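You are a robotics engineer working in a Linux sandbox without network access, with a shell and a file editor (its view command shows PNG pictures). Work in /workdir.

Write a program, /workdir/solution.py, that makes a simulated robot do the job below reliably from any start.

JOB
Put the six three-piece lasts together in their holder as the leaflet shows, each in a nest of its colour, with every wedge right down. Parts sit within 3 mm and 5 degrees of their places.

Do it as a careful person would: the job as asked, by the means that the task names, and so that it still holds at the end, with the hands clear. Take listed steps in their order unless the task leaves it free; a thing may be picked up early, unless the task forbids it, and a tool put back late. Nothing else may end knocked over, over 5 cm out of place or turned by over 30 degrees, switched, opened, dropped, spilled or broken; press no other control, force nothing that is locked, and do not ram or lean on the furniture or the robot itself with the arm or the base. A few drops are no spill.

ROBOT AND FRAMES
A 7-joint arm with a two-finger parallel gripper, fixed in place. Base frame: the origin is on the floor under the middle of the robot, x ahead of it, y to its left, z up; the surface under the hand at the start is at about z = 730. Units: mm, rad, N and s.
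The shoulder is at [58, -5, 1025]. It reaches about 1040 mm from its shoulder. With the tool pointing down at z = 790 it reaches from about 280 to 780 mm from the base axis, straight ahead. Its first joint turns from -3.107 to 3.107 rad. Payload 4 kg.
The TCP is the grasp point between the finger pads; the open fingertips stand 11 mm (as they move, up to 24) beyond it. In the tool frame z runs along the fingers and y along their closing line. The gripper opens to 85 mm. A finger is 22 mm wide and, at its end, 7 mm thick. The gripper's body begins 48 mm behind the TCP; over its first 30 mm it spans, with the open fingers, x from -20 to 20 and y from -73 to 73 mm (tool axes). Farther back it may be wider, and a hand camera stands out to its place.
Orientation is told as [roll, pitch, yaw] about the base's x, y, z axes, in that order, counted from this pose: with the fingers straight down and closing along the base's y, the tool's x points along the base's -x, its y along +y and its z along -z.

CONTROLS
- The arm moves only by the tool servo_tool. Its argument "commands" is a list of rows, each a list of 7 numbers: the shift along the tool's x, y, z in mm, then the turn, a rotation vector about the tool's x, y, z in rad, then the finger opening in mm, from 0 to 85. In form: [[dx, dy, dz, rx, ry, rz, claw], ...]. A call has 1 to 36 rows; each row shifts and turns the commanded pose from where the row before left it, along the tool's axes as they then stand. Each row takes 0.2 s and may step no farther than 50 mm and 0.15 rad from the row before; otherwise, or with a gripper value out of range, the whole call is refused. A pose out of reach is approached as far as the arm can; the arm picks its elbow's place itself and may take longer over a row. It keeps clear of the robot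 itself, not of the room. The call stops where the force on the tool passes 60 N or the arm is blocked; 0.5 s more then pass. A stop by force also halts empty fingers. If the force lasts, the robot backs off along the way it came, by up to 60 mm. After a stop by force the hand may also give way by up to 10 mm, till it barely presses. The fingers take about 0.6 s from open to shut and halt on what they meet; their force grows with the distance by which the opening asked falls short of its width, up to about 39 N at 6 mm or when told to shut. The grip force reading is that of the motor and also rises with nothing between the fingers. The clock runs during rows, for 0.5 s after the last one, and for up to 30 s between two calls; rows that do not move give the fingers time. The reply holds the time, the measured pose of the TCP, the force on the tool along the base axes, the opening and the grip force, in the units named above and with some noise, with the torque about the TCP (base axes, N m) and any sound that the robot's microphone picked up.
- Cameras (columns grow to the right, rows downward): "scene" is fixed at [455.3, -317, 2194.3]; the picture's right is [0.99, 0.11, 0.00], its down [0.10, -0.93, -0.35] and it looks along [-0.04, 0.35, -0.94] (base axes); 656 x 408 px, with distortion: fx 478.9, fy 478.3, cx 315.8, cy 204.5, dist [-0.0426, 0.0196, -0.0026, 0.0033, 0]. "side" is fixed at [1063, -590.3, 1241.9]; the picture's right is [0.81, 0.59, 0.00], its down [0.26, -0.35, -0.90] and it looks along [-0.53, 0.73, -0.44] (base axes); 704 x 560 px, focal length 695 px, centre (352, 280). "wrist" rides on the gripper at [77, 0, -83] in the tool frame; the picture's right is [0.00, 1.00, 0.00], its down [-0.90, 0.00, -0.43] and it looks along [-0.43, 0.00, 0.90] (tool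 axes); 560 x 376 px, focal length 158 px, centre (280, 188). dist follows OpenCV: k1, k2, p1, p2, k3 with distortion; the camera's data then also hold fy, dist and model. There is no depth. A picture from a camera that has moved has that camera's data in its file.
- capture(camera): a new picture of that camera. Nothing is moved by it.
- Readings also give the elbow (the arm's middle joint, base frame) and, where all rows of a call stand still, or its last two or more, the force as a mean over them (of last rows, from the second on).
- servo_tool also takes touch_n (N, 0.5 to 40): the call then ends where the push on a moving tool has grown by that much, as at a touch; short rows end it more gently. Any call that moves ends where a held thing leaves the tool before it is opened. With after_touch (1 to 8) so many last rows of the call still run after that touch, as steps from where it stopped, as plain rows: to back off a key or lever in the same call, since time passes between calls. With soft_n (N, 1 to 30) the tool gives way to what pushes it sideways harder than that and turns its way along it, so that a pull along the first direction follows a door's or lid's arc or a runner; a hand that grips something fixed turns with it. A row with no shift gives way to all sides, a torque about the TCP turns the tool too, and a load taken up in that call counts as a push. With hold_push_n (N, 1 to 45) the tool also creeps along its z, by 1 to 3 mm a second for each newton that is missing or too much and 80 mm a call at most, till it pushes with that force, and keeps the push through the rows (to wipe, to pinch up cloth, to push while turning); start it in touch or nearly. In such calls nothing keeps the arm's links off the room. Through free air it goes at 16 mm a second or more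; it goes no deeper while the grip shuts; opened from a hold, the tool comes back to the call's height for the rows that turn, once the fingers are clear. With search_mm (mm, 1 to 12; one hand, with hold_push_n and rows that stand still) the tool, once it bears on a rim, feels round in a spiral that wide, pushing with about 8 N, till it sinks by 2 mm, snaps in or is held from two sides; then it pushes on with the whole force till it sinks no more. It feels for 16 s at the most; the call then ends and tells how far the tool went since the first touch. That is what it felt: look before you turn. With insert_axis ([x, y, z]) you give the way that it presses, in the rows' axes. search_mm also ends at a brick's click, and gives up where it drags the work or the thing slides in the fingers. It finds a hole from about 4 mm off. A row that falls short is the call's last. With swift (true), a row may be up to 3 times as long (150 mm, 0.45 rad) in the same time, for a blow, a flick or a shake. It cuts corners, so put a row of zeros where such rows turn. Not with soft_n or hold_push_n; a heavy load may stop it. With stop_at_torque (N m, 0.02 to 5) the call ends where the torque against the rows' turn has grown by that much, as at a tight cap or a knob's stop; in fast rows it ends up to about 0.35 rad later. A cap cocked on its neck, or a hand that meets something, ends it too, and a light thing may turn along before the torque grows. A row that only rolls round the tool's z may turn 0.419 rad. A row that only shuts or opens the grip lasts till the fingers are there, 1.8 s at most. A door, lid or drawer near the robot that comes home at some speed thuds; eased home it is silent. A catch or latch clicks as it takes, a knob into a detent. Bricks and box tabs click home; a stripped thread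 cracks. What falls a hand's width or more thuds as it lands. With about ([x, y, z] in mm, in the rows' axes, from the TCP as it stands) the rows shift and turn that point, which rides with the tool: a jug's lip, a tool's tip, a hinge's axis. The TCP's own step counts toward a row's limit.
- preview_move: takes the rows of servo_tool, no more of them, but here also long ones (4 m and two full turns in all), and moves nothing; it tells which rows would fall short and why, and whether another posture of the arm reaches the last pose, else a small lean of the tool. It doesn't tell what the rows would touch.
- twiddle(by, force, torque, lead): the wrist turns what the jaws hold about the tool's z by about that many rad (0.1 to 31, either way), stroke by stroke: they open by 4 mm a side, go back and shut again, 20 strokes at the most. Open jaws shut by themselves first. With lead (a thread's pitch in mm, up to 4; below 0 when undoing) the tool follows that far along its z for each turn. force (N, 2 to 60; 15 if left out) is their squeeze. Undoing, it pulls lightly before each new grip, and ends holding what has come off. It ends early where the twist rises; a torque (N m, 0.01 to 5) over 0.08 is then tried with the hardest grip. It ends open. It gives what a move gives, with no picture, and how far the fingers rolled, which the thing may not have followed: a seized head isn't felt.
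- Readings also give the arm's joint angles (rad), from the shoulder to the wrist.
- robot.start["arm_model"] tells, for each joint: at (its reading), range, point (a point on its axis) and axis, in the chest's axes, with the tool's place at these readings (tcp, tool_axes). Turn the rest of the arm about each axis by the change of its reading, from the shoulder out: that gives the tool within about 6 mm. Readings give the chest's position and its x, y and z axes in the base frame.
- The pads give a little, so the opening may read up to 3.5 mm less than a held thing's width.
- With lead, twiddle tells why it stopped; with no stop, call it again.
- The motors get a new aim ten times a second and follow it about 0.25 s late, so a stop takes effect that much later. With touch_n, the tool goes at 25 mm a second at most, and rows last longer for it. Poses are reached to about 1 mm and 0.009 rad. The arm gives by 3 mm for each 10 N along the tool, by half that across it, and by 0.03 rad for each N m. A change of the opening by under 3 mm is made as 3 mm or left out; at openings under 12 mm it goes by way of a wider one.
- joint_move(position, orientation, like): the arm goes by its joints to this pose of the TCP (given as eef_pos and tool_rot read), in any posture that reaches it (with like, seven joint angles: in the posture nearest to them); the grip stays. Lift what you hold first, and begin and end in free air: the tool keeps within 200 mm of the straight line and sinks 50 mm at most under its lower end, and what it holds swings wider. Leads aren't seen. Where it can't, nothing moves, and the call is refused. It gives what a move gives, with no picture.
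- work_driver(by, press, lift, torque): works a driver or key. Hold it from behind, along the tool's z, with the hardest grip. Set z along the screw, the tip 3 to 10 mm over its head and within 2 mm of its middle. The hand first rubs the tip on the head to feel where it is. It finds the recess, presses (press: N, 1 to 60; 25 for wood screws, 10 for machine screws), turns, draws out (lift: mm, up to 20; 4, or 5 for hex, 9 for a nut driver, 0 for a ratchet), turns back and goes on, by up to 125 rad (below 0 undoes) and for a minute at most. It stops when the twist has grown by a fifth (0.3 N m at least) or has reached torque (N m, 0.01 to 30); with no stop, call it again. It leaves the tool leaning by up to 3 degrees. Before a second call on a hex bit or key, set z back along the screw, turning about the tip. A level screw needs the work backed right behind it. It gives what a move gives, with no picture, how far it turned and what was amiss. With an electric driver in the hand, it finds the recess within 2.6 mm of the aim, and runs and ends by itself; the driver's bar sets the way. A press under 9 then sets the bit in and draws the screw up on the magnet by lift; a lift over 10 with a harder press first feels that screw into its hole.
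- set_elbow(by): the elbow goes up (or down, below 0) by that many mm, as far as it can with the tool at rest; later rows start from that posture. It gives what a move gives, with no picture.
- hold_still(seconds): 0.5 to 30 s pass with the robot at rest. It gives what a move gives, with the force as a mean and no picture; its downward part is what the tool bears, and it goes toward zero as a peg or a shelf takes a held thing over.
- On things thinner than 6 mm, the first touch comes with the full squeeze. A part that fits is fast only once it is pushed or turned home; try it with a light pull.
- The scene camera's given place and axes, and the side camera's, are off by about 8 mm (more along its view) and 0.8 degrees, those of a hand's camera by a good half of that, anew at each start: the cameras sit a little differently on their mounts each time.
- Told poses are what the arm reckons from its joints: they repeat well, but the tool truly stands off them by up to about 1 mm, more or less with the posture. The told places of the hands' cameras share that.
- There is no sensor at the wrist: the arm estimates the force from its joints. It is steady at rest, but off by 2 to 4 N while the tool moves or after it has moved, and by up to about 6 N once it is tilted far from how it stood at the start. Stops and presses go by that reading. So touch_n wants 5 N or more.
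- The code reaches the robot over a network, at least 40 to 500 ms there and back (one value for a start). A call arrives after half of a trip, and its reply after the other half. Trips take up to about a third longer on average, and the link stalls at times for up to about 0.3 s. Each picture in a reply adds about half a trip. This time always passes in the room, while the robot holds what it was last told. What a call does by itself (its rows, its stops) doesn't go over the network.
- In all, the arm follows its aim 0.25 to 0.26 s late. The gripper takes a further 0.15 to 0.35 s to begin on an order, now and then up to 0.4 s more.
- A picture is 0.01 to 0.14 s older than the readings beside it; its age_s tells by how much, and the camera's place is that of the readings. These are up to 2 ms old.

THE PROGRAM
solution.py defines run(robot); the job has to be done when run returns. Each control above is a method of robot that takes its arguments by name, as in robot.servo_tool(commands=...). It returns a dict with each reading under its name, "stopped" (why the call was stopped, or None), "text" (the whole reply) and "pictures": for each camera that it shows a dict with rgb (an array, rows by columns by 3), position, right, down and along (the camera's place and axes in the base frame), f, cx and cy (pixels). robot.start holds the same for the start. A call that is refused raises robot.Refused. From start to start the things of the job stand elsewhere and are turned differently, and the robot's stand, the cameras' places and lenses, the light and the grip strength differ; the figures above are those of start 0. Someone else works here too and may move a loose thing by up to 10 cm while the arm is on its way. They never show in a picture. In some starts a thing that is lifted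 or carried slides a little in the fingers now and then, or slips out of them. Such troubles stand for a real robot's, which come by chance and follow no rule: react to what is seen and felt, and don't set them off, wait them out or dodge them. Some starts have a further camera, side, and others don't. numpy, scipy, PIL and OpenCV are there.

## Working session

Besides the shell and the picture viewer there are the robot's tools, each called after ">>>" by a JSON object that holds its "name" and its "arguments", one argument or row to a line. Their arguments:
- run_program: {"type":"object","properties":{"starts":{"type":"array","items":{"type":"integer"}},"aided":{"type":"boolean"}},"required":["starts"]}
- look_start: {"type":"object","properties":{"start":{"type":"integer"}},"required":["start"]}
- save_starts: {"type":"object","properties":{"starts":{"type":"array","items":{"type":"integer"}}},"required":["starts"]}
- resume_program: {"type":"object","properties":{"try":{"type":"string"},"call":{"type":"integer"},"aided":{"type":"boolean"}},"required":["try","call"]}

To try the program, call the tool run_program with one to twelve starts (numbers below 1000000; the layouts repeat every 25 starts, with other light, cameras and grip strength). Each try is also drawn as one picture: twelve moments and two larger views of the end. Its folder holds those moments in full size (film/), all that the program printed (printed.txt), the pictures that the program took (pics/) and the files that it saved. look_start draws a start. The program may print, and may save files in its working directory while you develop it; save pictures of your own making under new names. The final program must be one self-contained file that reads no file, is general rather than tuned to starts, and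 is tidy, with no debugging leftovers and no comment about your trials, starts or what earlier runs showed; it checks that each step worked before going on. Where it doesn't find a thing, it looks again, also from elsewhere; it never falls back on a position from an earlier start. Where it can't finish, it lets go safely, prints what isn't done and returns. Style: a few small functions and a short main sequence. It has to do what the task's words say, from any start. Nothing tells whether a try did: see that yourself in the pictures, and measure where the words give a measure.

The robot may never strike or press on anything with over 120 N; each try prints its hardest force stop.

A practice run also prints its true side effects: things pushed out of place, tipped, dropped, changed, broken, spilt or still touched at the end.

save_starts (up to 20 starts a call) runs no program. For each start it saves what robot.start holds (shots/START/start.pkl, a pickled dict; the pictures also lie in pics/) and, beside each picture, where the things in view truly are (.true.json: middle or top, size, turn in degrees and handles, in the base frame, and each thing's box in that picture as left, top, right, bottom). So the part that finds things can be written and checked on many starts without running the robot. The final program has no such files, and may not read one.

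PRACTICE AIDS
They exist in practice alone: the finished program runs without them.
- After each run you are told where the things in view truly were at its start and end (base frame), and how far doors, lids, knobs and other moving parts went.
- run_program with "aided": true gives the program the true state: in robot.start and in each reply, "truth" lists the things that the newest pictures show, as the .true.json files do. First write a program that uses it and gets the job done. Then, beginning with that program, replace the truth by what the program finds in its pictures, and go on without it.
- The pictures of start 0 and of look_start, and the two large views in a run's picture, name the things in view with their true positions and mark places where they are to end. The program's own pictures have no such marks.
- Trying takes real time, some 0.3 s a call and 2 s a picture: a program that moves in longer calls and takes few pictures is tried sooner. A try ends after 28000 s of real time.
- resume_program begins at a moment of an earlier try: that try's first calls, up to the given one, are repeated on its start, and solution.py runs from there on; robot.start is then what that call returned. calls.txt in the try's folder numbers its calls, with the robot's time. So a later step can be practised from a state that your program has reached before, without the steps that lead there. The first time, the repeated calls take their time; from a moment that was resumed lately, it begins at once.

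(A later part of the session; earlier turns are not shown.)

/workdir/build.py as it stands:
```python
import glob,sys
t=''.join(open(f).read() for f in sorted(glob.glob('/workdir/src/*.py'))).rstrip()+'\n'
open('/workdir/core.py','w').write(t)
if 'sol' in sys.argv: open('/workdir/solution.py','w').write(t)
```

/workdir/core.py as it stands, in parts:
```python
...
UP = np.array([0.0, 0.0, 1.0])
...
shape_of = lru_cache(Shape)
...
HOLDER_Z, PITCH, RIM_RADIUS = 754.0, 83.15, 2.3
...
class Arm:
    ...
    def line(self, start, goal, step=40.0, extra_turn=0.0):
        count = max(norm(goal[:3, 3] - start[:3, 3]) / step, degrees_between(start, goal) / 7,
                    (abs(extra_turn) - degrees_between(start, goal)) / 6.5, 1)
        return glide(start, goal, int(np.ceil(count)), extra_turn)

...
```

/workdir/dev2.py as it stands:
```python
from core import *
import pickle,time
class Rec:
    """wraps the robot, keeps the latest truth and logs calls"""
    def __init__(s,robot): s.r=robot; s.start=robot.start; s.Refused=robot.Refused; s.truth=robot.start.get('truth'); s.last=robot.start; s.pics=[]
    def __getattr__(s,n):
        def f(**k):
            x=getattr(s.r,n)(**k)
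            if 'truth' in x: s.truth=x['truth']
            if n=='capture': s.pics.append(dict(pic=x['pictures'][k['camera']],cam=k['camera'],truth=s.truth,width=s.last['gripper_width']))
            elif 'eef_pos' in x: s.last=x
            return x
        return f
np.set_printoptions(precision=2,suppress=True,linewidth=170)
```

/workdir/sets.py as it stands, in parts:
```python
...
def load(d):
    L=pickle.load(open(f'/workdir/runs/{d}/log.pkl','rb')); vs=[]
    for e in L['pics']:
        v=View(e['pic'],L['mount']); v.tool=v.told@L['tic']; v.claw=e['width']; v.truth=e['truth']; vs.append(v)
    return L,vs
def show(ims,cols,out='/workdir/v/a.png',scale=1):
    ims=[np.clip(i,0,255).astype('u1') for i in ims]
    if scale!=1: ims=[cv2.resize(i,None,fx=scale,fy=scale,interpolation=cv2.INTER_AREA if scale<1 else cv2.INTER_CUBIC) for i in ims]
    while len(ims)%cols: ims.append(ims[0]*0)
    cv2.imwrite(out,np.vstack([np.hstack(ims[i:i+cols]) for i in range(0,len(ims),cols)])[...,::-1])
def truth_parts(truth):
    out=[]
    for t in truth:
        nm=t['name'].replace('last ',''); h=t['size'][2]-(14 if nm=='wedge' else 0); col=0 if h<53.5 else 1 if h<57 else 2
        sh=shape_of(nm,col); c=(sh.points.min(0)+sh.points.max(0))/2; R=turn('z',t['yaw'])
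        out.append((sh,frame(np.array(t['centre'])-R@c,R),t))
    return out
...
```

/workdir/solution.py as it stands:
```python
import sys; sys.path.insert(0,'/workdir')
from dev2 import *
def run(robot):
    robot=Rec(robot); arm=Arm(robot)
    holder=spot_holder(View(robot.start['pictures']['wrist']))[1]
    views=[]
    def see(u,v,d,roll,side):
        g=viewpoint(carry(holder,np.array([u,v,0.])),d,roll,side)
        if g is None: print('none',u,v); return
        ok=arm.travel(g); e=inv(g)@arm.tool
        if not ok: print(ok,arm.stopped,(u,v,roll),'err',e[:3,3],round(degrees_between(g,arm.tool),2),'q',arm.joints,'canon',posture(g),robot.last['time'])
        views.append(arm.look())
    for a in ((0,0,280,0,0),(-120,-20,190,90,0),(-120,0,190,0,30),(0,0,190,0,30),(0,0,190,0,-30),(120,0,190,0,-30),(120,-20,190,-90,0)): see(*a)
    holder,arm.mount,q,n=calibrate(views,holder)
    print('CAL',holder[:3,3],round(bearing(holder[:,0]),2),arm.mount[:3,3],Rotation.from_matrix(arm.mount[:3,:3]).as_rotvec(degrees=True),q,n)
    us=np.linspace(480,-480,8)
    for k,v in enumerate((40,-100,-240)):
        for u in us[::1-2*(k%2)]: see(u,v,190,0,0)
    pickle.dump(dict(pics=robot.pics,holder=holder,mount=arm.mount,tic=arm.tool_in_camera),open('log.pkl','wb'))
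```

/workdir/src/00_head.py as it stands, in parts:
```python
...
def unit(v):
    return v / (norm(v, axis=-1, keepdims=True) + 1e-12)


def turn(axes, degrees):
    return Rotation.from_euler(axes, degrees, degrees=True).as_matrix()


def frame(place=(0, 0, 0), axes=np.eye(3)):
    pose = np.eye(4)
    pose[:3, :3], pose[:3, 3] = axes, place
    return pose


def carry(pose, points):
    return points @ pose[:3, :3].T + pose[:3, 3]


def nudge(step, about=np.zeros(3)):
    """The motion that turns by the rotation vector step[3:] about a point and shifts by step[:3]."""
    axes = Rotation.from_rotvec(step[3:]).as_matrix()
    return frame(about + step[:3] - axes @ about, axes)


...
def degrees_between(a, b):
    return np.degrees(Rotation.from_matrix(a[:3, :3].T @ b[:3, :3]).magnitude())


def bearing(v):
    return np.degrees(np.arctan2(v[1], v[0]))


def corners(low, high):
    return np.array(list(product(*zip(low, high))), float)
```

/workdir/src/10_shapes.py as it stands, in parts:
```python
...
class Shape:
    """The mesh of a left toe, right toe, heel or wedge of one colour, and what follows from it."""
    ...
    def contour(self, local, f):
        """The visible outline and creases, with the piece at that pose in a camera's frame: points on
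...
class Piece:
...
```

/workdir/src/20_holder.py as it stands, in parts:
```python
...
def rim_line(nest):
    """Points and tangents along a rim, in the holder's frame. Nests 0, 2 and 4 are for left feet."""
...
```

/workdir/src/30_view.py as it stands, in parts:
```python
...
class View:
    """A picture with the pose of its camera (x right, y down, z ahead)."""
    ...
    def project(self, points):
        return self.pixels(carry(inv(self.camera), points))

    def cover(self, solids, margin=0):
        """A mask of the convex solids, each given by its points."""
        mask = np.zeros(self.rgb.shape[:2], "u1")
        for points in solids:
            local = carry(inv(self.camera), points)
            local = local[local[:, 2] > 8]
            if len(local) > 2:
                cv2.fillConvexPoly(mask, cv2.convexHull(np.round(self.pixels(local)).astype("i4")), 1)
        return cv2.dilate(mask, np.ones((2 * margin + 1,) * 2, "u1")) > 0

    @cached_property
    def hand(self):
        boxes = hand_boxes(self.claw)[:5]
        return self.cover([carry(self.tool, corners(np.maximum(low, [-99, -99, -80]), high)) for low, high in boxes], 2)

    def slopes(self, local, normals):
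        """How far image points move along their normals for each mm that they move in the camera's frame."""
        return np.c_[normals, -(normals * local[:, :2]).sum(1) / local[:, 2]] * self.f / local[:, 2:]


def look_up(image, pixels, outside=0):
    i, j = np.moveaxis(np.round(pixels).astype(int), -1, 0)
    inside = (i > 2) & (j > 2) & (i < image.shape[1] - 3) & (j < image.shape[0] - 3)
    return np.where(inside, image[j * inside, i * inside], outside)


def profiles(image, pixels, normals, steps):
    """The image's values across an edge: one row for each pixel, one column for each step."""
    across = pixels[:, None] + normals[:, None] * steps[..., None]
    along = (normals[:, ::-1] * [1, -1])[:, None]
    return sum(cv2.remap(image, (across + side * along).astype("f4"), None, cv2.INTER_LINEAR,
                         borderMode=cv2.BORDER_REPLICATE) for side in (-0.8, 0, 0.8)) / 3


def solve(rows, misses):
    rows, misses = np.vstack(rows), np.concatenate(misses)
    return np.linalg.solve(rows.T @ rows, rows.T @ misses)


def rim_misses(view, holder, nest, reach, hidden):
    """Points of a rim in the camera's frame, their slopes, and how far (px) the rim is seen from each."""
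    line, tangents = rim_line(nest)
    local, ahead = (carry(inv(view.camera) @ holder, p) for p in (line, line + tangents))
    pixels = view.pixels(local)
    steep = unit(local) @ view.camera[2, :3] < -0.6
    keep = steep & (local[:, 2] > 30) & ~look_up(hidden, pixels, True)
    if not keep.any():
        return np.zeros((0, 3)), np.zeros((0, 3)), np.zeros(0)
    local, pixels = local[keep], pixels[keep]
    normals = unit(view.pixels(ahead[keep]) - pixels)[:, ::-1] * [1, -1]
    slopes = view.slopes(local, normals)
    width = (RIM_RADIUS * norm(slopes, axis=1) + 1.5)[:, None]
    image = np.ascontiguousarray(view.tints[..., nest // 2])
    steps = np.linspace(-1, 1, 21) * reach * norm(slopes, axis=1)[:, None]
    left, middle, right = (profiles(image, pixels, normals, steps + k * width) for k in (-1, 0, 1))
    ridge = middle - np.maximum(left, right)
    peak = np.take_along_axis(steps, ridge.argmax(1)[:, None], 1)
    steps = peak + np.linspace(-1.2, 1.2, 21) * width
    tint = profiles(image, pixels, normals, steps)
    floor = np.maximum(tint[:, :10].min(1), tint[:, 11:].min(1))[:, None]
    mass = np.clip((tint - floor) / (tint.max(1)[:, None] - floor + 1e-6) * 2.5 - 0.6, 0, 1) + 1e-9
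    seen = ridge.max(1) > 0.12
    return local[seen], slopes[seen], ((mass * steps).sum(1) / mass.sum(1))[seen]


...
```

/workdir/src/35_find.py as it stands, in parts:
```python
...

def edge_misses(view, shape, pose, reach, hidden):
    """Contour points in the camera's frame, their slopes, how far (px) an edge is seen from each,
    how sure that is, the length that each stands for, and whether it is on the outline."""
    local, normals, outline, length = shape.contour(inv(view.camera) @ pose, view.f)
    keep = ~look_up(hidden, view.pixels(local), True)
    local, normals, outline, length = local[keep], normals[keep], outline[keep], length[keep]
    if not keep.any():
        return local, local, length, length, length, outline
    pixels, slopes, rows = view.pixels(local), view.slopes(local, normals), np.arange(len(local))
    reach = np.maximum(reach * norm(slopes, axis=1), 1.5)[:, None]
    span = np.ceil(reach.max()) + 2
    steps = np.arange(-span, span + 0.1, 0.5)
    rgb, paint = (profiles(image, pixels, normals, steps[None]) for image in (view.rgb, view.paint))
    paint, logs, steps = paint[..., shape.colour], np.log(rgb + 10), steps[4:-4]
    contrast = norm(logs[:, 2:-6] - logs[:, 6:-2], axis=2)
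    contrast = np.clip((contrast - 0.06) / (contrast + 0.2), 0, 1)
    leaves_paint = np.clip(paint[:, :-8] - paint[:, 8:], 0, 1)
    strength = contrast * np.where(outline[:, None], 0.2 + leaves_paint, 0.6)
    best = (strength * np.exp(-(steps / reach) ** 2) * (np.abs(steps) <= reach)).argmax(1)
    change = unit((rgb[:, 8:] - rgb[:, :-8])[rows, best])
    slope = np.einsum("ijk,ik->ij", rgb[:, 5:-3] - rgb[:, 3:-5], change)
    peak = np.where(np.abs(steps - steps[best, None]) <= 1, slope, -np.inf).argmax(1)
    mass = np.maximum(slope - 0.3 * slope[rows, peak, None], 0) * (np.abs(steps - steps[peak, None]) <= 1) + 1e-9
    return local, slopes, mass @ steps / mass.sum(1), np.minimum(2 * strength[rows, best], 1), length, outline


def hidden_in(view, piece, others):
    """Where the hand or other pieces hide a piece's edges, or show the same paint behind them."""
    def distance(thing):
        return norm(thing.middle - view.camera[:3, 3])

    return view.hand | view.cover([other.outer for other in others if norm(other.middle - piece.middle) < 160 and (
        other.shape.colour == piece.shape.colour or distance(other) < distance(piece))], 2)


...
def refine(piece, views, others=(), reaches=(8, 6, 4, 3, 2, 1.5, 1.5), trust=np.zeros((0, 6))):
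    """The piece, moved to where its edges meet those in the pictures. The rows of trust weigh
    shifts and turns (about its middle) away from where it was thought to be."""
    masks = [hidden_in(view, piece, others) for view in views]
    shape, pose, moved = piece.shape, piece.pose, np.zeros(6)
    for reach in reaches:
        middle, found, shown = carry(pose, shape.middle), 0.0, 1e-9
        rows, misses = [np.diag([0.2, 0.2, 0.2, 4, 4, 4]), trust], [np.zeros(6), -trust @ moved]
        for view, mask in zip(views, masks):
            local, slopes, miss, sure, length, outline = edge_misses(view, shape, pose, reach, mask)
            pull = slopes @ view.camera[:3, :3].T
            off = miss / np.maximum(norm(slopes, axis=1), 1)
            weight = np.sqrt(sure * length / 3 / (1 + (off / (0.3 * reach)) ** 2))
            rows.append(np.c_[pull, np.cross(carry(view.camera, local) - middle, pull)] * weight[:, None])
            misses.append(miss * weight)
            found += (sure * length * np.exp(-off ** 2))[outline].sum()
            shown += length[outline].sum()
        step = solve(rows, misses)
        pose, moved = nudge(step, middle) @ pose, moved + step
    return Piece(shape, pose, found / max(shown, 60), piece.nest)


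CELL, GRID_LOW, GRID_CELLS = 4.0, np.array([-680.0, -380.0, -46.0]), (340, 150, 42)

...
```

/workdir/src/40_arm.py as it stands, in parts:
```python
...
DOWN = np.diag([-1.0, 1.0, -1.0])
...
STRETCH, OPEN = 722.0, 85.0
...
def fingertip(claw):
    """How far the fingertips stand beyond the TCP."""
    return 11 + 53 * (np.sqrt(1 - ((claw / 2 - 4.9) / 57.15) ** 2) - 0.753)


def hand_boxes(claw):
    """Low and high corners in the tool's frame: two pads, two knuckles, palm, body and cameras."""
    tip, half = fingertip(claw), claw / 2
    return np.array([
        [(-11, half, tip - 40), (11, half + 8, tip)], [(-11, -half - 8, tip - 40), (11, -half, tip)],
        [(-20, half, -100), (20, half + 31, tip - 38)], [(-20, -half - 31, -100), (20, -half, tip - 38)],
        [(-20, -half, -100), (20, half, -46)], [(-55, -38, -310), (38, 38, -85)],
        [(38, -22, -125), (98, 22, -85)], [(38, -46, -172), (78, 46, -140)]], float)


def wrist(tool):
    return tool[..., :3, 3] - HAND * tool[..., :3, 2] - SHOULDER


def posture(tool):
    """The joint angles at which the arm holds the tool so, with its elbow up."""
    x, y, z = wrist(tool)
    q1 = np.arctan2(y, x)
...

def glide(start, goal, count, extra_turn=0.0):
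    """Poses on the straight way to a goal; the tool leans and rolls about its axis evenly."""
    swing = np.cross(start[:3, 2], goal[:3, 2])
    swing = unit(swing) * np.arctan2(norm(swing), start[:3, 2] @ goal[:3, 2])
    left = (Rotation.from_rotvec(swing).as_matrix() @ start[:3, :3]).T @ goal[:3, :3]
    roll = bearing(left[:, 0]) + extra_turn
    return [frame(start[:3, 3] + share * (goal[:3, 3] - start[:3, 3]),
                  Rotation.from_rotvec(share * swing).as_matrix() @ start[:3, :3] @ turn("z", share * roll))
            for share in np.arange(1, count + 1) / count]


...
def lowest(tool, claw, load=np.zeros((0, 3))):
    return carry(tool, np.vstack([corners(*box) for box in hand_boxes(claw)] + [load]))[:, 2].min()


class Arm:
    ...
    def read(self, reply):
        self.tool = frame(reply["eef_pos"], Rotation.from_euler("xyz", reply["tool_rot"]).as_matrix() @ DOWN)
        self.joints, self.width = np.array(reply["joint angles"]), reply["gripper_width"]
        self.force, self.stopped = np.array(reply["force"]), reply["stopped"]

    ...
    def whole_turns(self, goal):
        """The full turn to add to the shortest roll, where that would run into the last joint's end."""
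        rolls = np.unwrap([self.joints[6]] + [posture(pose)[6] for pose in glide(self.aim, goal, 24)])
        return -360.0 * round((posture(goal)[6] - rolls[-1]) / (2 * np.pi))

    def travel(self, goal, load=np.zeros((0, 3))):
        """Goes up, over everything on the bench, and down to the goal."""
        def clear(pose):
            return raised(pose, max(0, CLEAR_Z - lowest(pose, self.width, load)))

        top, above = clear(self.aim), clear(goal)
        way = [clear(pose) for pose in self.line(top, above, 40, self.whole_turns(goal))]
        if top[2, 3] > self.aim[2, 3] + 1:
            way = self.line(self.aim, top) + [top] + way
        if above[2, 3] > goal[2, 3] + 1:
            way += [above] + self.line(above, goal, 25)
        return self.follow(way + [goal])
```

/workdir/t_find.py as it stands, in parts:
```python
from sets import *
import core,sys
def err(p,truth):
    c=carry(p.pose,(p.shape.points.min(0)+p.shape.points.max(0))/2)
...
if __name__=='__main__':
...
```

```bash
cd /workdir
export OMP_NUM_THREADS=1 OPENBLAS_NUM_THREADS=1; (python3 t_find.py 007_start0 007_start16 > v/o1.txt 2>&1 & python3 t_find.py 007_start18 007_start23 > v/o2.txt; wait); cat v/o1.txt v/o2.txt | awk '/start/ || /WRONG/ || ($4<0.62 && $4>0) || ($5<0.62 && $5>0)'
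python3 - <<'E'
from sets import *
L,vs=load('007_start0'); H=L['holder']
s=pickle.load(open('shots/0/start.pkl','rb'))
ims=[]
for cam in ('side','scene'):
    v=View(s['pictures'][cam]); im=v.rgb.astype('u1').copy()
    for u in (-215,215):
      for k,col in ((.45,(255,0,0)),(.7,(0,0,255))):
        p=v.project(carry(H,np.array([(u,145,-24),(u,145+k*240,216)]))).astype(int); cv2.line(im,tuple(p[0].tolist()),tuple(p[1].tolist()),col,1)
    ims.append(cv2.resize(im,(704,560)) if cam=='side' else np.pad(im,((0,152),(0,48),(0,0))))
show(ims,2)
E
```

```text
007_start0 16 17 10.527194738388062
007_start16 18 18 17.86286497116089
green wedge       m 0.61 alt 0.18 d 0.40 n8 v6 [-1.5  1.8  1.5] yaw 1.9 tilt 0.4/0
007_start18 18 18 20.523014068603516
green wedge       m 0.60 alt 0.00 d 0.45 n8 v6 [ 2.   1.  -0.4] yaw 1.4 tilt 0.8/0
green wedge       m 0.57 alt 0.18 d 0.38 n8 v5 [ 1.8  1.7 -0.4] yaw 1.3 tilt 0.2/0
007_start23 18 18 12.314754724502563
yellow heel       m 0.45 alt 0.45 d 0.56 n8 v3 WRONG [-17.5  -7.2   1.6] yaw -174.6 tilt 5.7/0
```

View /workdir/v/a.png

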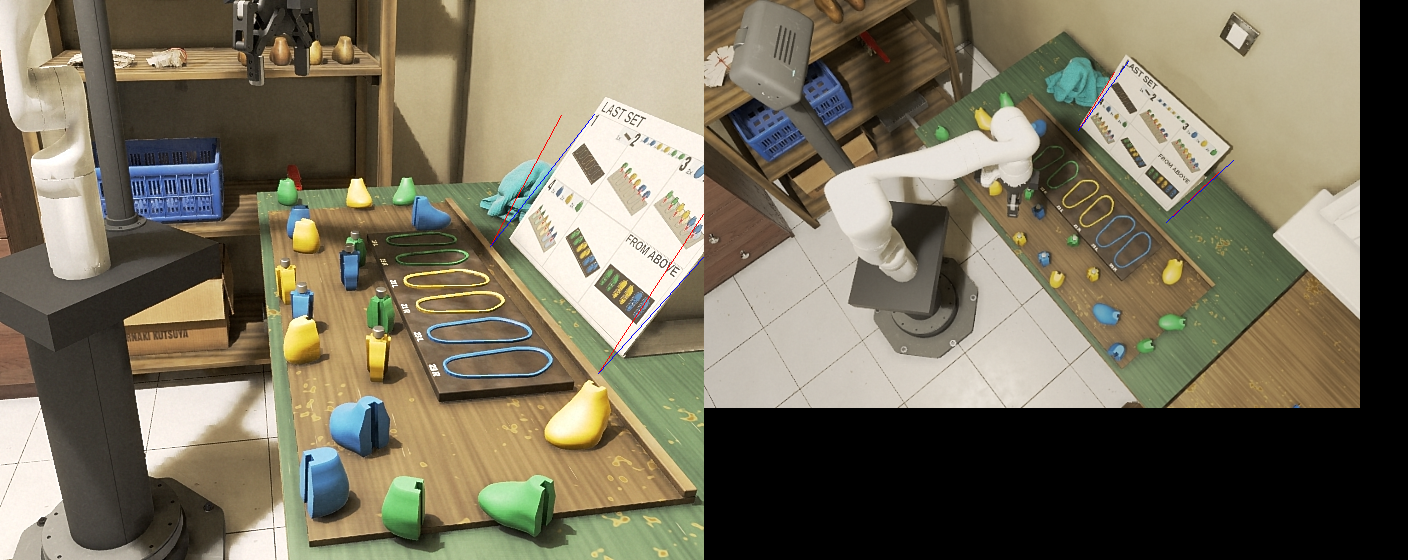

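```bash
cd /workdir
python3 - <<'E'
s=open('src/40_arm.py').read()
old=s[s.index('def hand_boxes'):s.index('def wrist')]
new='''def hand_boxes(claw):
    """Low and high corners in the tool's frame: pads, fingers, knuckles, linkage, palm, body and cameras."""
    tip, half = fingertip(claw), claw / 2
    finger = np.array([[(-11, half, tip - 25), (11, half + 8, tip)], [(-11, half, tip - 40), (11, half + 14, tip - 25)],
                       [(-20, half, -70), (20, half + 30, tip - 40)]])
    other = np.sort(finger * [1, -1, 1], 1)
    return np.r_[finger, other, [[(-20, -half, -70), (20, half, -48)], [(-20, -74, -100), (20, 74, min(-48, tip - 68))],
                                 [(-55, -38, -125), (98, 38, -85)], [(-40, -46, -172), (78, 46, -125)],
                                 [(-46, -46, -350), (46, 46, -172)]]]


@lru_cache
def hand_corners(claw):
    return np.vstack([corners(*box) for box in hand_boxes(claw)])


'''
s=s.replace(old,new)
s=s.replace("return carry(tool, np.vstack([corners(*box) for box in hand_boxes(claw)] + [load]))[:, 2].min()","return carry(tool, np.r_[hand_corners(round(claw)), load])[:, 2].min()")
s=s.replace('''def glide(''','''def within_reach(tool):
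    """The tool, moved toward or away from the arm's axis if its wrist would be too far or too near."""
    out, height = wrist(tool) * [1, 1, 0], wrist(tool)[2]
    near, far = (np.sqrt(max(r * r - height * height, 190 ** 2)) for r in (290, STRETCH + 3))
    return frame(unit(out) * np.clip(norm(out), near, far) - out) @ tool


def glide(''')
s=s.replace("way = [clear(pose) for pose in self.line(top, above, 40, self.whole_turns(goal))]","way = [within_reach(clear(pose)) for pose in self.line(top, above, 36, self.whole_turns(goal))]")
open('src/40_arm.py','w').write(s)
s=open('src/30_view.py').read()
s=s.replace("boxes = hand_boxes(self.claw)[:5]","boxes = hand_boxes(self.claw)[:7]")
open('src/30_view.py','w').write(s)
E
cat > src/50_grasp.py <<'E'


# ---------------------------------------------------------------- planning grasps

@dataclass
class Grasp:
    tool: np.ndarray  # in the piece's frame
    width: float
    opening: float
    cost: float


def pad_contacts(skin, x, tip, shrink=0.0):
    """For pads centred on x with their ends at tip: where they meet the skin from either side."""
    covered = (np.abs(skin[:, 0] - x[:, None]) < 11 - shrink) & (np.abs(skin[:, 2] - tip[:, None] + 18) < 18 - shrink)
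    for side in (1, -1):
        heights = np.where(covered, side * skin[:, 1], -99)
        top = heights.max(1)
        patch = np.exp((heights - top[:, None]) * 2)
        yield top, patch @ skin[:, ::2] / patch.sum(1, keepdims=True)


def grasps_along(shape, axes, centre, by_knob):
    """The sound grasps near a point of the piece with the tool's axes given, the best first."""
    skin, weight = (shape.skin - centre) @ axes, (shape.middle - centre) @ axes
    x, tip = np.array(list(product([0] if by_knob else range(-12, 13, 4), np.arange(2, 22, 1 if by_knob else 2)))).T
    (right, on_right), (left, on_left) = pad_contacts(skin, x, tip)
    width, contact = right + left, (on_right + on_left) / 2
    slope = (width - sum(top for top, _ in pad_contacts(skin, x, tip, 3))) / 6
    skew = norm(on_right - on_left, axis=1) / np.maximum(width, 1)
    off_pad = norm((contact - np.c_[x, tip - 12]) * [1, 0.5], axis=1)
    cost = 30 * slope + 30 * np.maximum(skew - 0.1, 0) + 0.25 * off_pad
    cost += 0 if by_knob else 0.15 * norm(contact - weight[::2], axis=1)
    for k in np.argsort(cost):
        middle = (right[k] - left[k]) / 2
        opening = 34.0 if by_knob else min(2 * np.abs(skin[:, 1] - middle).max() + 14, OPEN)
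        place = np.array([x[k], middle, tip[k] - fingertip(np.clip(width[k], 0, OPEN))])
        if cost[k] < 16 and 12 < width[k] < (17 if by_knob else opening - 7):
            if not touches(skin - place, width[k] + 1, 0)[2:].any():
                yield Grasp(frame(centre + axes @ place, axes), width[k], opening, cost[k])


def touches(points, claw, margin):
    """Which of the hand's boxes hold any of the points (tool's frame)."""
    boxes = hand_boxes(claw)
    return ((points > boxes[:, :1] - margin) & (points < boxes[:, 1:] + margin)).all(2).any(1)


@lru_cache
def grasps_of(shape, azimuth, pitch, by_knob):
    """Grasps that close at an azimuth from the piece's x, with the tool leaning by a pitch from its top."""
    axes = turn("ZY", [azimuth - 90, pitch]) @ DOWN
    centre = UP * (shape.points[:, 2].max() - 5) if by_knob else shape.middle
    return list(grasps_along(shape, axes, centre, by_knob))
E
python3 build.py; python3 - <<'E'
from dev2 import *
np.set_printoptions(precision=1)
for nm,c in (('right toe',2),('left toe',0),('heel',2),('wedge',2)):
    sh=shape_of(nm,c); print(sh.name)
    for az,pi in ((180,0),(180,20),(180,-20),(180,60),(180,-60),(210,60),(225,60),(240,60),(270,60),(270,0),(300,60),(330,60)):
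        t=time.time(); G=grasps_of(sh,az,pi,nm=='wedge'); out=f'{az} {pi} n{len(G)} {time.time()-t:.2f}s '
        for lim in (2.5,6.5):
            g=next((g for g in G if lowest(g.tool,g.width)>lim),None)
            if g: out+=f'| {g.tool[:3,3]} w{g.width:.1f} o{g.opening:.0f} c{g.cost:.1f} low{lowest(g.tool,g.width):.1f}'
        print(out,G[0].tool[:3,0] if G and az==180 else '',G[0].tool[:3,2] if G and az==180 else '')
E
```

```text
blue right toe
180 0 n68 0.05s | [-0.4 50.4 24.6] w57.4 o71 c4.0 low5.2| [-0.4 50.4 26.6] w57.4 o71 c5.3 low7.2 [-0. -1.  0.] [ 0.  0. -1.]
180 20 n64 0.05s | [-0.4 49.1 25.3] w57.4 o71 c3.3 low3.3| [ 0.9 35.1 33.5] w53.1 o74 c5.2 low10.8 [-0.  -0.9  0.3] [-0.  -0.3 -0.9]
180 -20 n63 0.05s | [-0.4 44.8 25.1] w57.4 o71 c4.8 low3.2| [ 0.3 32.9 34.4] w53.4 o73 c8.2 low11.7 [-0.  -0.9 -0.3] [ 0.   0.3 -0.9]
180 60 n67 0.05s | [-0.3 52.  22.5] w57.1 o72 c5.7 low3.3| [ 0.6 41.5 30.3] w52.8 o73 c9.5 low10.7 [-0.  -0.5  0.9] [-0.  -0.9 -0.5]
180 -60 n62 0.05s  [-0.  -0.5 -0.9] [ 0.   0.9 -0.5]
210 60 n34 0.03s | [-3.3 45.7 23.7] w59.9 o81 c9.6 low4.8| [ 1.2 31.2 29. ] w60.4 o81 c14.3 low10.1  
225 60 n45 0.04s | [-0.6 34.8 27. ] w64.9 o85 c5.2 low8.7| [-0.6 34.8 27. ] w64.9 o85 c5.2 low8.7  
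240 60 n61 0.05s | [-8.8 44.3 20.5] w73.2 o85 c4.1 low3.3| [-7.6 43.  24.1] w72.2 o85 c4.9 low6.8  
270 60 n38 0.03s | [-10.2  45.8  20.1] w75.2 o85 c5.5 low3.3| [-8.3 45.9 23.7] w74.7 o85 c9.9 low6.8  
270 0 n47 0.04s | [-0.7 45.7 17.8] w75.3 o85 c3.0 low3.2| [-0.7 45.8 21.9] w75.1 o85 c4.0 low7.3  
300 60 n4 0.01s | [-9.5 36.3 24.3] w76.9 o85 c10.8 low7.8| [-9.5 36.3 24.3] w76.9 o85 c10.8 low7.8  
330 60 n17 0.02s | [-6.  27.7 21.5] w65.4 o85 c9.8 low3.3| [-5.  29.5 25. ] w65.4 o85 c10.0 low6.7  
green left toe
180 0 n61 0.03s | [-0.6 29.8 27.8] w48.3 o66 c3.3 low6.8| [-0.6 29.8 27.8] w48.3 o66 c3.3 low6.8 [-0. -1.  0.] [ 0.  0. -1.]
180 20 n68 0.04s | [-0.6 33.1 26.6] w48.3 o66 c4.6 low3.1| [ 0.3 44.1 33.3] w47.9 o65 c7.2 low9.8 [-0.  -0.9  0.3] [-0.  -0.3 -0.9]
180 -20 n62 0.04s | [ 0.2 39.  25.9] w49.7 o65 c2.9 low2.7| [ 0.1 32.4 32.4] w47.4 o65 c6.5 low8.7 [-0.  -0.9 -0.3] [ 0.   0.3 -0.9]
180 60 n67 0.04s | [ 0.2 52.  22.7] w49.7 o65 c4.1 low2.8| [-0.4 43.1 26.8] w48.2 o66 c11.3 low6.7 [-0.  -0.5  0.9] [-0.  -0.9 -0.5]
180 -60 n61 0.04s  [-0.  -0.5 -0.9] [ 0.   0.9 -0.5]
210 60 n25 0.02s | [-0.2 32.5 25.7] w54.6 o83 c14.9 low6.2| [-1.1 34.  26.7] w54.6 o83 c14.9 low7.2  
225 60 n40 0.02s | [-3.5 39.  25.2] w63.1 o85 c5.9 low6.7| [-3.5 39.  25.2] w63.1 o85 c5.9 low6.7  
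240 60 n50 0.03s | [-9.6 44.3 20.4] w70.3 o85 c7.1 low2.8| [-7.2 41.6 27.6] w68.1 o85 c11.2 low9.7  
270 60 n47 0.03s | [ 1.4 39.4 25.6] w63.9 o80 c8.7 low7.2| [ 1.4 39.4 25.6] w63.9 o80 c8.7 low7.2  
270 0 n47 0.03s | [ 4.7 39.8 20.2] w65.5 o80 c3.1 low2.9| [-11.3  37.3  29.6] w59.8 o85 c4.3 low10.9  
300 60 n55 0.03s | [-7.  29.3 21.9] w62.1 o81 c5.0 low3.3| [-5.2 30.3 25.4] w62.1 o81 c5.7 low6.7  
330 60 n48 0.03s | [-7.3 18.2 22.3] w54.2 o71 c9.1 low2.8| [-4.6 23.3 28.2] w54.6 o70 c13.0 low8.8  
blue heel
180 0 n70 0.04s | [  0.  -19.8  33.5] w43.4 o57 c1.3 low11.6| [  0.  -19.8  33.5] w43.4 o57 c1.3 low11.6 [-0. -1.  0.] [ 0.  0. -1.]
180 20 n70 0.04s | [  0.  -17.   32.1] w43.4 o57 c1.4 low7.9| [  0.  -17.   32.1] w43.4 o57 c1.4 low7.9 [-0.  -0.9  0.3] [-0.  -0.3 -0.9]
180 -20 n70 0.04s | [ -0.  -26.   32.5] w43.4 o57 c1.5 low8.2| [ -0.  -26.   32.5] w43.4 o57 c1.5 low8.2 [-0.  -0.9 -0.3] [ 0.   0.3 -0.9]
180 60 n70 0.04s | [  0.  -11.9  25.6] w43.4 o57 c1.6 low5.2| [  0.  -12.2  30.1] w43.4 o57 c1.6 low9.7 [-0.  -0.5  0.9] [-0.  -0.9 -0.5]
180 -60 n70 0.04s | [  0.  -37.2  45. ] w43.0 o57 c10.2 low2.6 [-0.  -0.5 -0.9] [ 0.   0.9 -0.5]
210 60 n61 0.03s | [ -5.5 -12.1  35.1] w48.9 o64 c3.0 low15.2| [ -5.5 -12.1  35.1] w48.9 o64 c3.0 low15.2  
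225 60 n65 0.03s | [ -0.8 -23.4  32.4] w51.0 o65 c1.6 low12.6| [ -0.8 -23.4  32.4] w51.0 o65 c1.6 low12.6  
240 60 n52 0.03s | [ -1.5 -25.3  22.6] w50.2 o64 c2.4 low2.7| [ -1.3 -25.4  27. ] w50.2 o64 c3.1 low7.2  
270 60 n66 0.04s | [ -3.2 -30.3  27.6] w43.6 o59 c2.1 low7.2| [ -3.2 -30.3  27.6] w43.6 o59 c2.1 low7.2  
270 0 n64 0.03s | [ -0.  -30.4  37.5] w43.3 o59 c1.9 low15.7| [ -0.  -30.4  37.5] w43.3 o59 c1.9 low15.7  
300 60 n61 0.03s | [-16.8 -35.6  27.1] w50.4 o65 c3.5 low7.2| [-16.8 -35.6  27.1] w50.4 o65 c3.5 low7.2  
330 60 n68 0.04s | [-11.9 -47.5  25.1] w44.5 o69 c2.9 low4.7| [ -5.5 -31.4  29.1] w49.6 o64 c3.5 low9.2  
blue wedge
180 0 n8 0.00s | [-0.1  0.  82.6] w13.6 o34 c0.2 low58.5| [-0.1  0.  82.6] w13.6 o34 c0.2 low58.5 [-0. -1.  0.] [ 0.  0. -1.]
180 20 n5 0.00s | [-0.1  6.2 84.5] w13.6 o34 c0.6 low58.1| [-0.1  6.2 84.5] w13.6 o34 c0.6 low58.1 [-0.  -0.9  0.3] [-0.  -0.3 -0.9]
180 -20 n5 0.00s | [-0.1 -6.2 84.5] w13.6 o34 c0.6 low58.1| [-0.1 -6.2 84.5] w13.6 o34 c0.6 low58.1 [-0.  -0.9 -0.3] [ 0.   0.3 -0.9]
180 60 n1 0.00s | [-0.1 19.1 78.5] w13.5 o34 c1.1 low57.0| [-0.1 19.1 78.5] w13.5 o34 c1.1 low57.0 [-0.  -0.5  0.9] [-0.  -0.9 -0.5]
180 -60 n0 0.00s   
210 60 n0 0.00s   
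225 60 n0 0.00s   
240 60 n0 0.00s   
270 60 n0 0.00s   
270 0 n8 0.00s | [-0.  -0.  82.6] w13.8 o34 c0.4 low58.5| [-0.  -0.  82.6] w13.8 o34 c0.4 low58.5  
300 60 n0 0.00s   
330 60 n1 0.00s | [ -9.8 -16.4  78.5] w14.4 o34 c9.9 low57.0| [ -9.8 -16.4  78.5] w14.4 o34 c9.9 low57.0  
```

```bash
cd /workdir && python3 - <<'E'
s=open('src/30_view.py').read()
a=s.index('    @cached_property'); b=s.index('    def slopes')
s=s[:a]+'''    @cached_property
    def hand(self):
        """A mask of the fingers, their links and the palm."""
        pad, finger, knuckle = (corners(*box) for box in hand_boxes(self.claw)[:3])
        link = np.r_[knuckle, corners((-20, 4, -76), (20, 74, -70))]
        solids = [solid * [1, side, 1] for solid in (pad, finger, link) for side in (1, -1)]
        return self.cover([carry(self.tool, solid) for solid in solids + [corners((-38, -38, -76), (36, 38, -66))]], 2)

'''+s[b:]
a=s.index('def rim_misses')
s=s[:a]+'''def find_edges(view, contour, colour, reach, hidden):
    """Looks for edges within reach (mm) of a contour. Gives its unhidden points, their slopes, how far (px)
    an edge is seen from each, how sure that is, and the points' outline flags and lengths."""
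    local, normals, outline, length = (a[~look_up(hidden, view.pixels(contour[0]), True)] for a in contour)
    if len(local) == 0:
        return local, local, length, length, outline, length
    pixels, slopes, rows = view.pixels(local), view.slopes(local, normals), np.arange(len(local))
    reach = np.maximum(reach * norm(slopes, axis=1), 1.5)[:, None]
    span = np.ceil(reach.max()) + 2
    steps = np.arange(-span, span + 0.1, 0.5)
    rgb, paint = (profiles(image, pixels, normals, steps) for image in (view.rgb, view.paint))
    paint, logs, steps = paint[..., colour], np.log(rgb + 10), steps[4:-4]
    contrast = norm(logs[:, 2:-6] - logs[:, 6:-2], axis=2)
    contrast = np.clip((contrast - 0.06) / (contrast + 0.2), 0, 1)
    leaves_paint = np.clip(paint[:, :-8] - paint[:, 8:], 0, 1)
    strength = contrast * np.where(outline[:, None], 0.2 + leaves_paint, 0.6)
    best = (strength * np.exp(-(steps / reach) ** 2) * (np.abs(steps) <= reach)).argmax(1)
    change = unit((rgb[:, 8:] - rgb[:, :-8])[rows, best])
    slope = np.einsum("ijk,ik->ij", rgb[:, 5:-3] - rgb[:, 3:-5], change)
    peak = np.where(np.abs(steps - steps[best, None]) <= 1, slope, -np.inf).argmax(1)
    mass = np.maximum(slope - 0.3 * slope[rows, peak, None], 0) * (np.abs(steps - steps[peak, None]) <= 1) + 1e-9
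    return local, slopes, mass @ steps / mass.sum(1), np.minimum(2 * strength[rows, best], 1), outline, length


class Fit:
    """Gathers what the edges of a thing say about its shift and its turn about a point, and about the camera's."""

    def __init__(self, about, reach):
        self.about, self.reach, self.rows, self.misses, self.found, self.shown = about, reach, [], [], 0.0, 0.0

    def add(self, view, contour, colour, hidden):
        local, slopes, miss, sure, outline, length = find_edges(view, contour, colour, self.reach, hidden)
        pull, lever = slopes @ view.camera[:3, :3].T, carry(view.camera, local) - self.about
        off = miss / np.maximum(norm(slopes, axis=1), 1)
        weight = np.sqrt(sure * length / 3 / (1 + (off / (0.3 * self.reach)) ** 2))
        self.rows.append(np.c_[pull, np.cross(lever, pull), -slopes, -np.cross(local, slopes)] * weight[:, None])
        self.misses.append(miss * weight)
        self.found += (sure * length * np.exp(-off ** 2))[outline].sum()
        self.shown += length[outline].sum()

    def step(self, trust, moved):
        """The next step. The rows of trust weigh all that has been moved against the edges."""
        count = len(moved)
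        rows = np.vstack([np.diag(np.resize([0.2, 0.2, 0.2, 4, 4, 4], count)), trust] + [r[:, :count] for r in self.rows])
        return np.linalg.solve(rows.T @ rows, rows.T @ np.concatenate([0 * moved, -trust @ moved] + self.misses))

    @property
    def match(self):
        return self.found / max(self.shown, 60)


def rim_contour(view, holder, nest):
    """Both edges of a rim where they are seen steeply, in the form of Shape.contour."""
    line, tangents = rim_line(nest)
    local, tangents = carry(inv(view.camera) @ holder, line), tangents @ holder[:3, :3].T @ view.camera[:3, :3]
    keep = (unit(local) @ view.camera[2, :3] < -0.6) & (local[:, 2] > 30)
    local, tangents = np.r_[local[keep], local[keep]], np.r_[tangents[keep], -tangents[keep]]
    aside = unit(np.cross(tangents, local))
    return local + RIM_RADIUS * aside, unit(aside[:, :2]), np.ones(len(local), bool), np.full(len(local), 3.0)


def fit_holder(views, holder, pieces, reaches, trust):
    """Fits the holder's pose to the rims in pictures. If trust has twelve columns, the cameras are
    moved on their mount as well. Gives the holder, the change of the mount and the match."""
    masks = [view.hand | view.cover([piece.outer for piece in pieces], 1) for view in views]
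    cameras, moved = [view.camera for view in views], np.zeros(trust.shape[1])
    for reach in reaches:
        fit = Fit(holder[:3, 3], reach)
        for (view, mask), nest in product(zip(views, masks), range(6)):
            fit.add(view, rim_contour(view, holder, nest), nest // 2, mask)
        step = fit.step(trust, moved)
        holder, moved = nudge(step[:6], fit.about) @ holder, moved + step
        mount = nudge(np.r_[moved, np.zeros(6)][6:12])
        for view, camera in zip(views, cameras):
            view.camera = camera @ mount
    return holder, mount, fit.match
'''
a=s.index('def solve'); b=s.index('def find_edges'); s=s[:a]+s[b:]
s=s.replace("normals[:, None] * steps[..., None]","normals[:, None] * steps[:, None]")
open('src/30_view.py','w').write(s)
s=open('src/35_find.py').read()
a=s.index('def edge_misses'); b=s.index('def hidden_in'); s=s[:a]+s[b:]
a=s.index('    for reach in reaches:'); b=s.index('CELL, GRID_LOW')
s=s[:a]+'''    for reach in reaches:
        fit = Fit(carry(pose, shape.middle), reach)
        for view, mask in zip(views, masks):
            fit.add(view, shape.contour(inv(view.camera) @ pose, view.f), shape.colour, mask)
        step = fit.step(trust, moved)
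        pose, moved = nudge(step, fit.about) @ pose, moved + step
    return Piece(shape, pose, fit.match, piece.nest)


'''+s[b:]
open('src/35_find.py','w').write(s)
E
python3 build.py; cat > t_cal.py <<'E'
from sets import *
import sys
R=pickle.load(open('rough.pkl','rb'))
for st in (0,5,10,16,18,23):
    L,vs=load(f'007_start{st}')
    for v in vs: v.camera=v.told
    h,m,q=fit_holder(vs[:7],R[(st,'wrist')][1],[],(14,10,7,5,3,2,1.5,1.5),np.diag([0,0,8,4e3,4e3,0,1,1,.6,400,400,400]))
    print(st,h[:3,3],round(bearing(h[:,0]),2),m[:3,3],Rotation.from_matrix(m[:3,:3]).as_rotvec(degrees=True),round(q,2),'| old',L['holder'][:3,3],L['mount'][:3,3])
L=pickle.load(open('runs/004_start0/log.pkl','rb')); L7,_=load('007_start0'); print(type(L),len(L),L[0].keys() if isinstance(L,list) else L.keys())
E
python3 t_cal.py
```

```text
0 [618.48 273.25 754.81] -44.95 [ 2.96 -0.98 10.15] [ 0.23 -0.05 -0.16] 0.75 | old [618.47 273.33 753.83] [ 2.6  -1.1   9.52]
5 [616.35 273.61 755.18] -44.7 [ 3.56 -2.03 -2.29] [ 0.15 -0.27 -0.17] 0.73 | old [616.52 273.88 754.18] [ 2.89 -2.02 -2.57]
10 [549.47 341.79 755.12] -45.2 [-0.69 -1.77 -1.09] [ 0.1   0.08 -0.23] 0.81 | old [549.49 341.99 754.27] [-1.   -1.43 -1.15]
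16 [655.27 238.5  754.32] -45.22 [ 3.04 -3.01  0.72] [ 0.04 -0.21  0.27] 0.39 | old [654.08 239.41 754.02] [ 0.52 -2.18  1.94]
18 [655.95 380.09 755.17] -44.97 [-4.41  1.83  1.91] [-0.17  0.26 -0.44] 0.8 | old [656.23 380.42 754.21] [-4.13  1.94  1.78]
23 [584.02 306.35 754.95] -44.85 [-5.75  0.82  4.37] [-0.   -0.32 -0.46] 0.82 | old [584.13 306.46 754.11] [-5.85  0.79  4.31]
<class 'list'> 31 dict_keys(['cam', 'tag', 'pic', 'truth', 'r'])
```

```bash
cd /workdir && cat > t_cal.py <<'E'
from sets import *
import sys
R=pickle.load(open('rough.pkl','rb'))
TR=np.diag([0,0,8,4e3,4e3,0,1,1,.6,400,400,400])
for st in (0,5,10,16,18,23):
    L,vs=load(f'007_start{st}'); H=R[(st,'wrist')][1]; print(st,'rough off',(inv(L['holder'])@H)[:2,3],round(degrees_between(L['holder'],H),1))
    rng=np.random.default_rng(0); out=[]
    for k in range(5):
        for v in vs: v.camera=v.told
        H0=H if k==0 else L['holder']@frame((*rng.normal(0,6,2),0),turn('z',rng.normal(0,1.5)))
        h,m,q=fit_holder(vs[:7],H0,[],(18,18,14,14,10,10,7,7,5,3,2,1.5,1.5),TR); out.append(round(q,2))
    print('  ',out,h[:3,3],round(bearing(h[:,0]),2),m[:3,3],Rotation.from_matrix(m[:3,:3]).as_rotvec(degrees=True))
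L4=pickle.load(open('runs/004_start0/log.pkl','rb')); L,vs=load('007_start0'); ims=[]; seen=set()
for e in L4:
    w=round(e['r']['gripper_width']/10)
    if e['cam']!='wrist' or w in seen: continue
    seen.add(w); v=View(e['pic'],L['mount']); v.tool=v.told@L['tic']; v.claw=e['r']['gripper_width']
    im=v.rgb.copy()*1.5; im[cv2.morphologyEx(v.hand.astype('u1'),cv2.MORPH_GRADIENT,np.ones((2,2),'u1'))>0]=(255,0,0); ims.append(im[150:])
show(ims,3)
E
python3 t_cal.py
```

```text
0 rough off [7.69 5.78] 0.1
   [np.float64(0.75), np.float64(0.75), np.float64(0.75), np.float64(0.75), np.float64(0.75)] [618.48 273.26 754.72] -44.95 [ 2.98 -1.01 10.2 ] [ 0.23 -0.05 -0.16]
5 rough off [9.49 6.74] 0.3
   [np.float64(0.73), np.float64(0.73), np.float64(0.73), np.float64(0.73), np.float64(0.73)] [616.35 273.61 755.29] -44.7 [ 3.55 -2.   -2.34] [ 0.15 -0.27 -0.17]
10 rough off [6.  3.2] 0.1
   [np.float64(0.81), np.float64(0.82), np.float64(0.82), np.float64(0.82), np.float64(0.82)] [549.47 341.79 755.24] -45.2 [-0.7  -1.75 -1.16] [ 0.1   0.08 -0.23]
16 rough off [15.08  4.62] 0.1
   [np.float64(0.71), np.float64(0.72), np.float64(0.72), np.float64(0.72), np.float64(0.72)] [653.8  239.22 755.21] -45.1 [ 0.41 -3.01  3.24] [0.35 0.34 0.33]
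18 rough off [ 0.13 -0.46] 0.1
   [np.float64(0.8), np.float64(0.8), np.float64(0.8), np.float64(0.8), np.float64(0.8)] [655.95 380.09 755.26] -44.97 [-4.42  1.83  1.85] [-0.18  0.26 -0.43]
23 rough off [-6.82  6.67] 0.1
   [np.float64(0.82), np.float64(0.82), np.float64(0.82), np.float64(0.82), np.float64(0.82)] [584.02 306.35 755.  ] -44.85 [-5.76  0.83  4.34] [-0.01 -0.31 -0.46]
```

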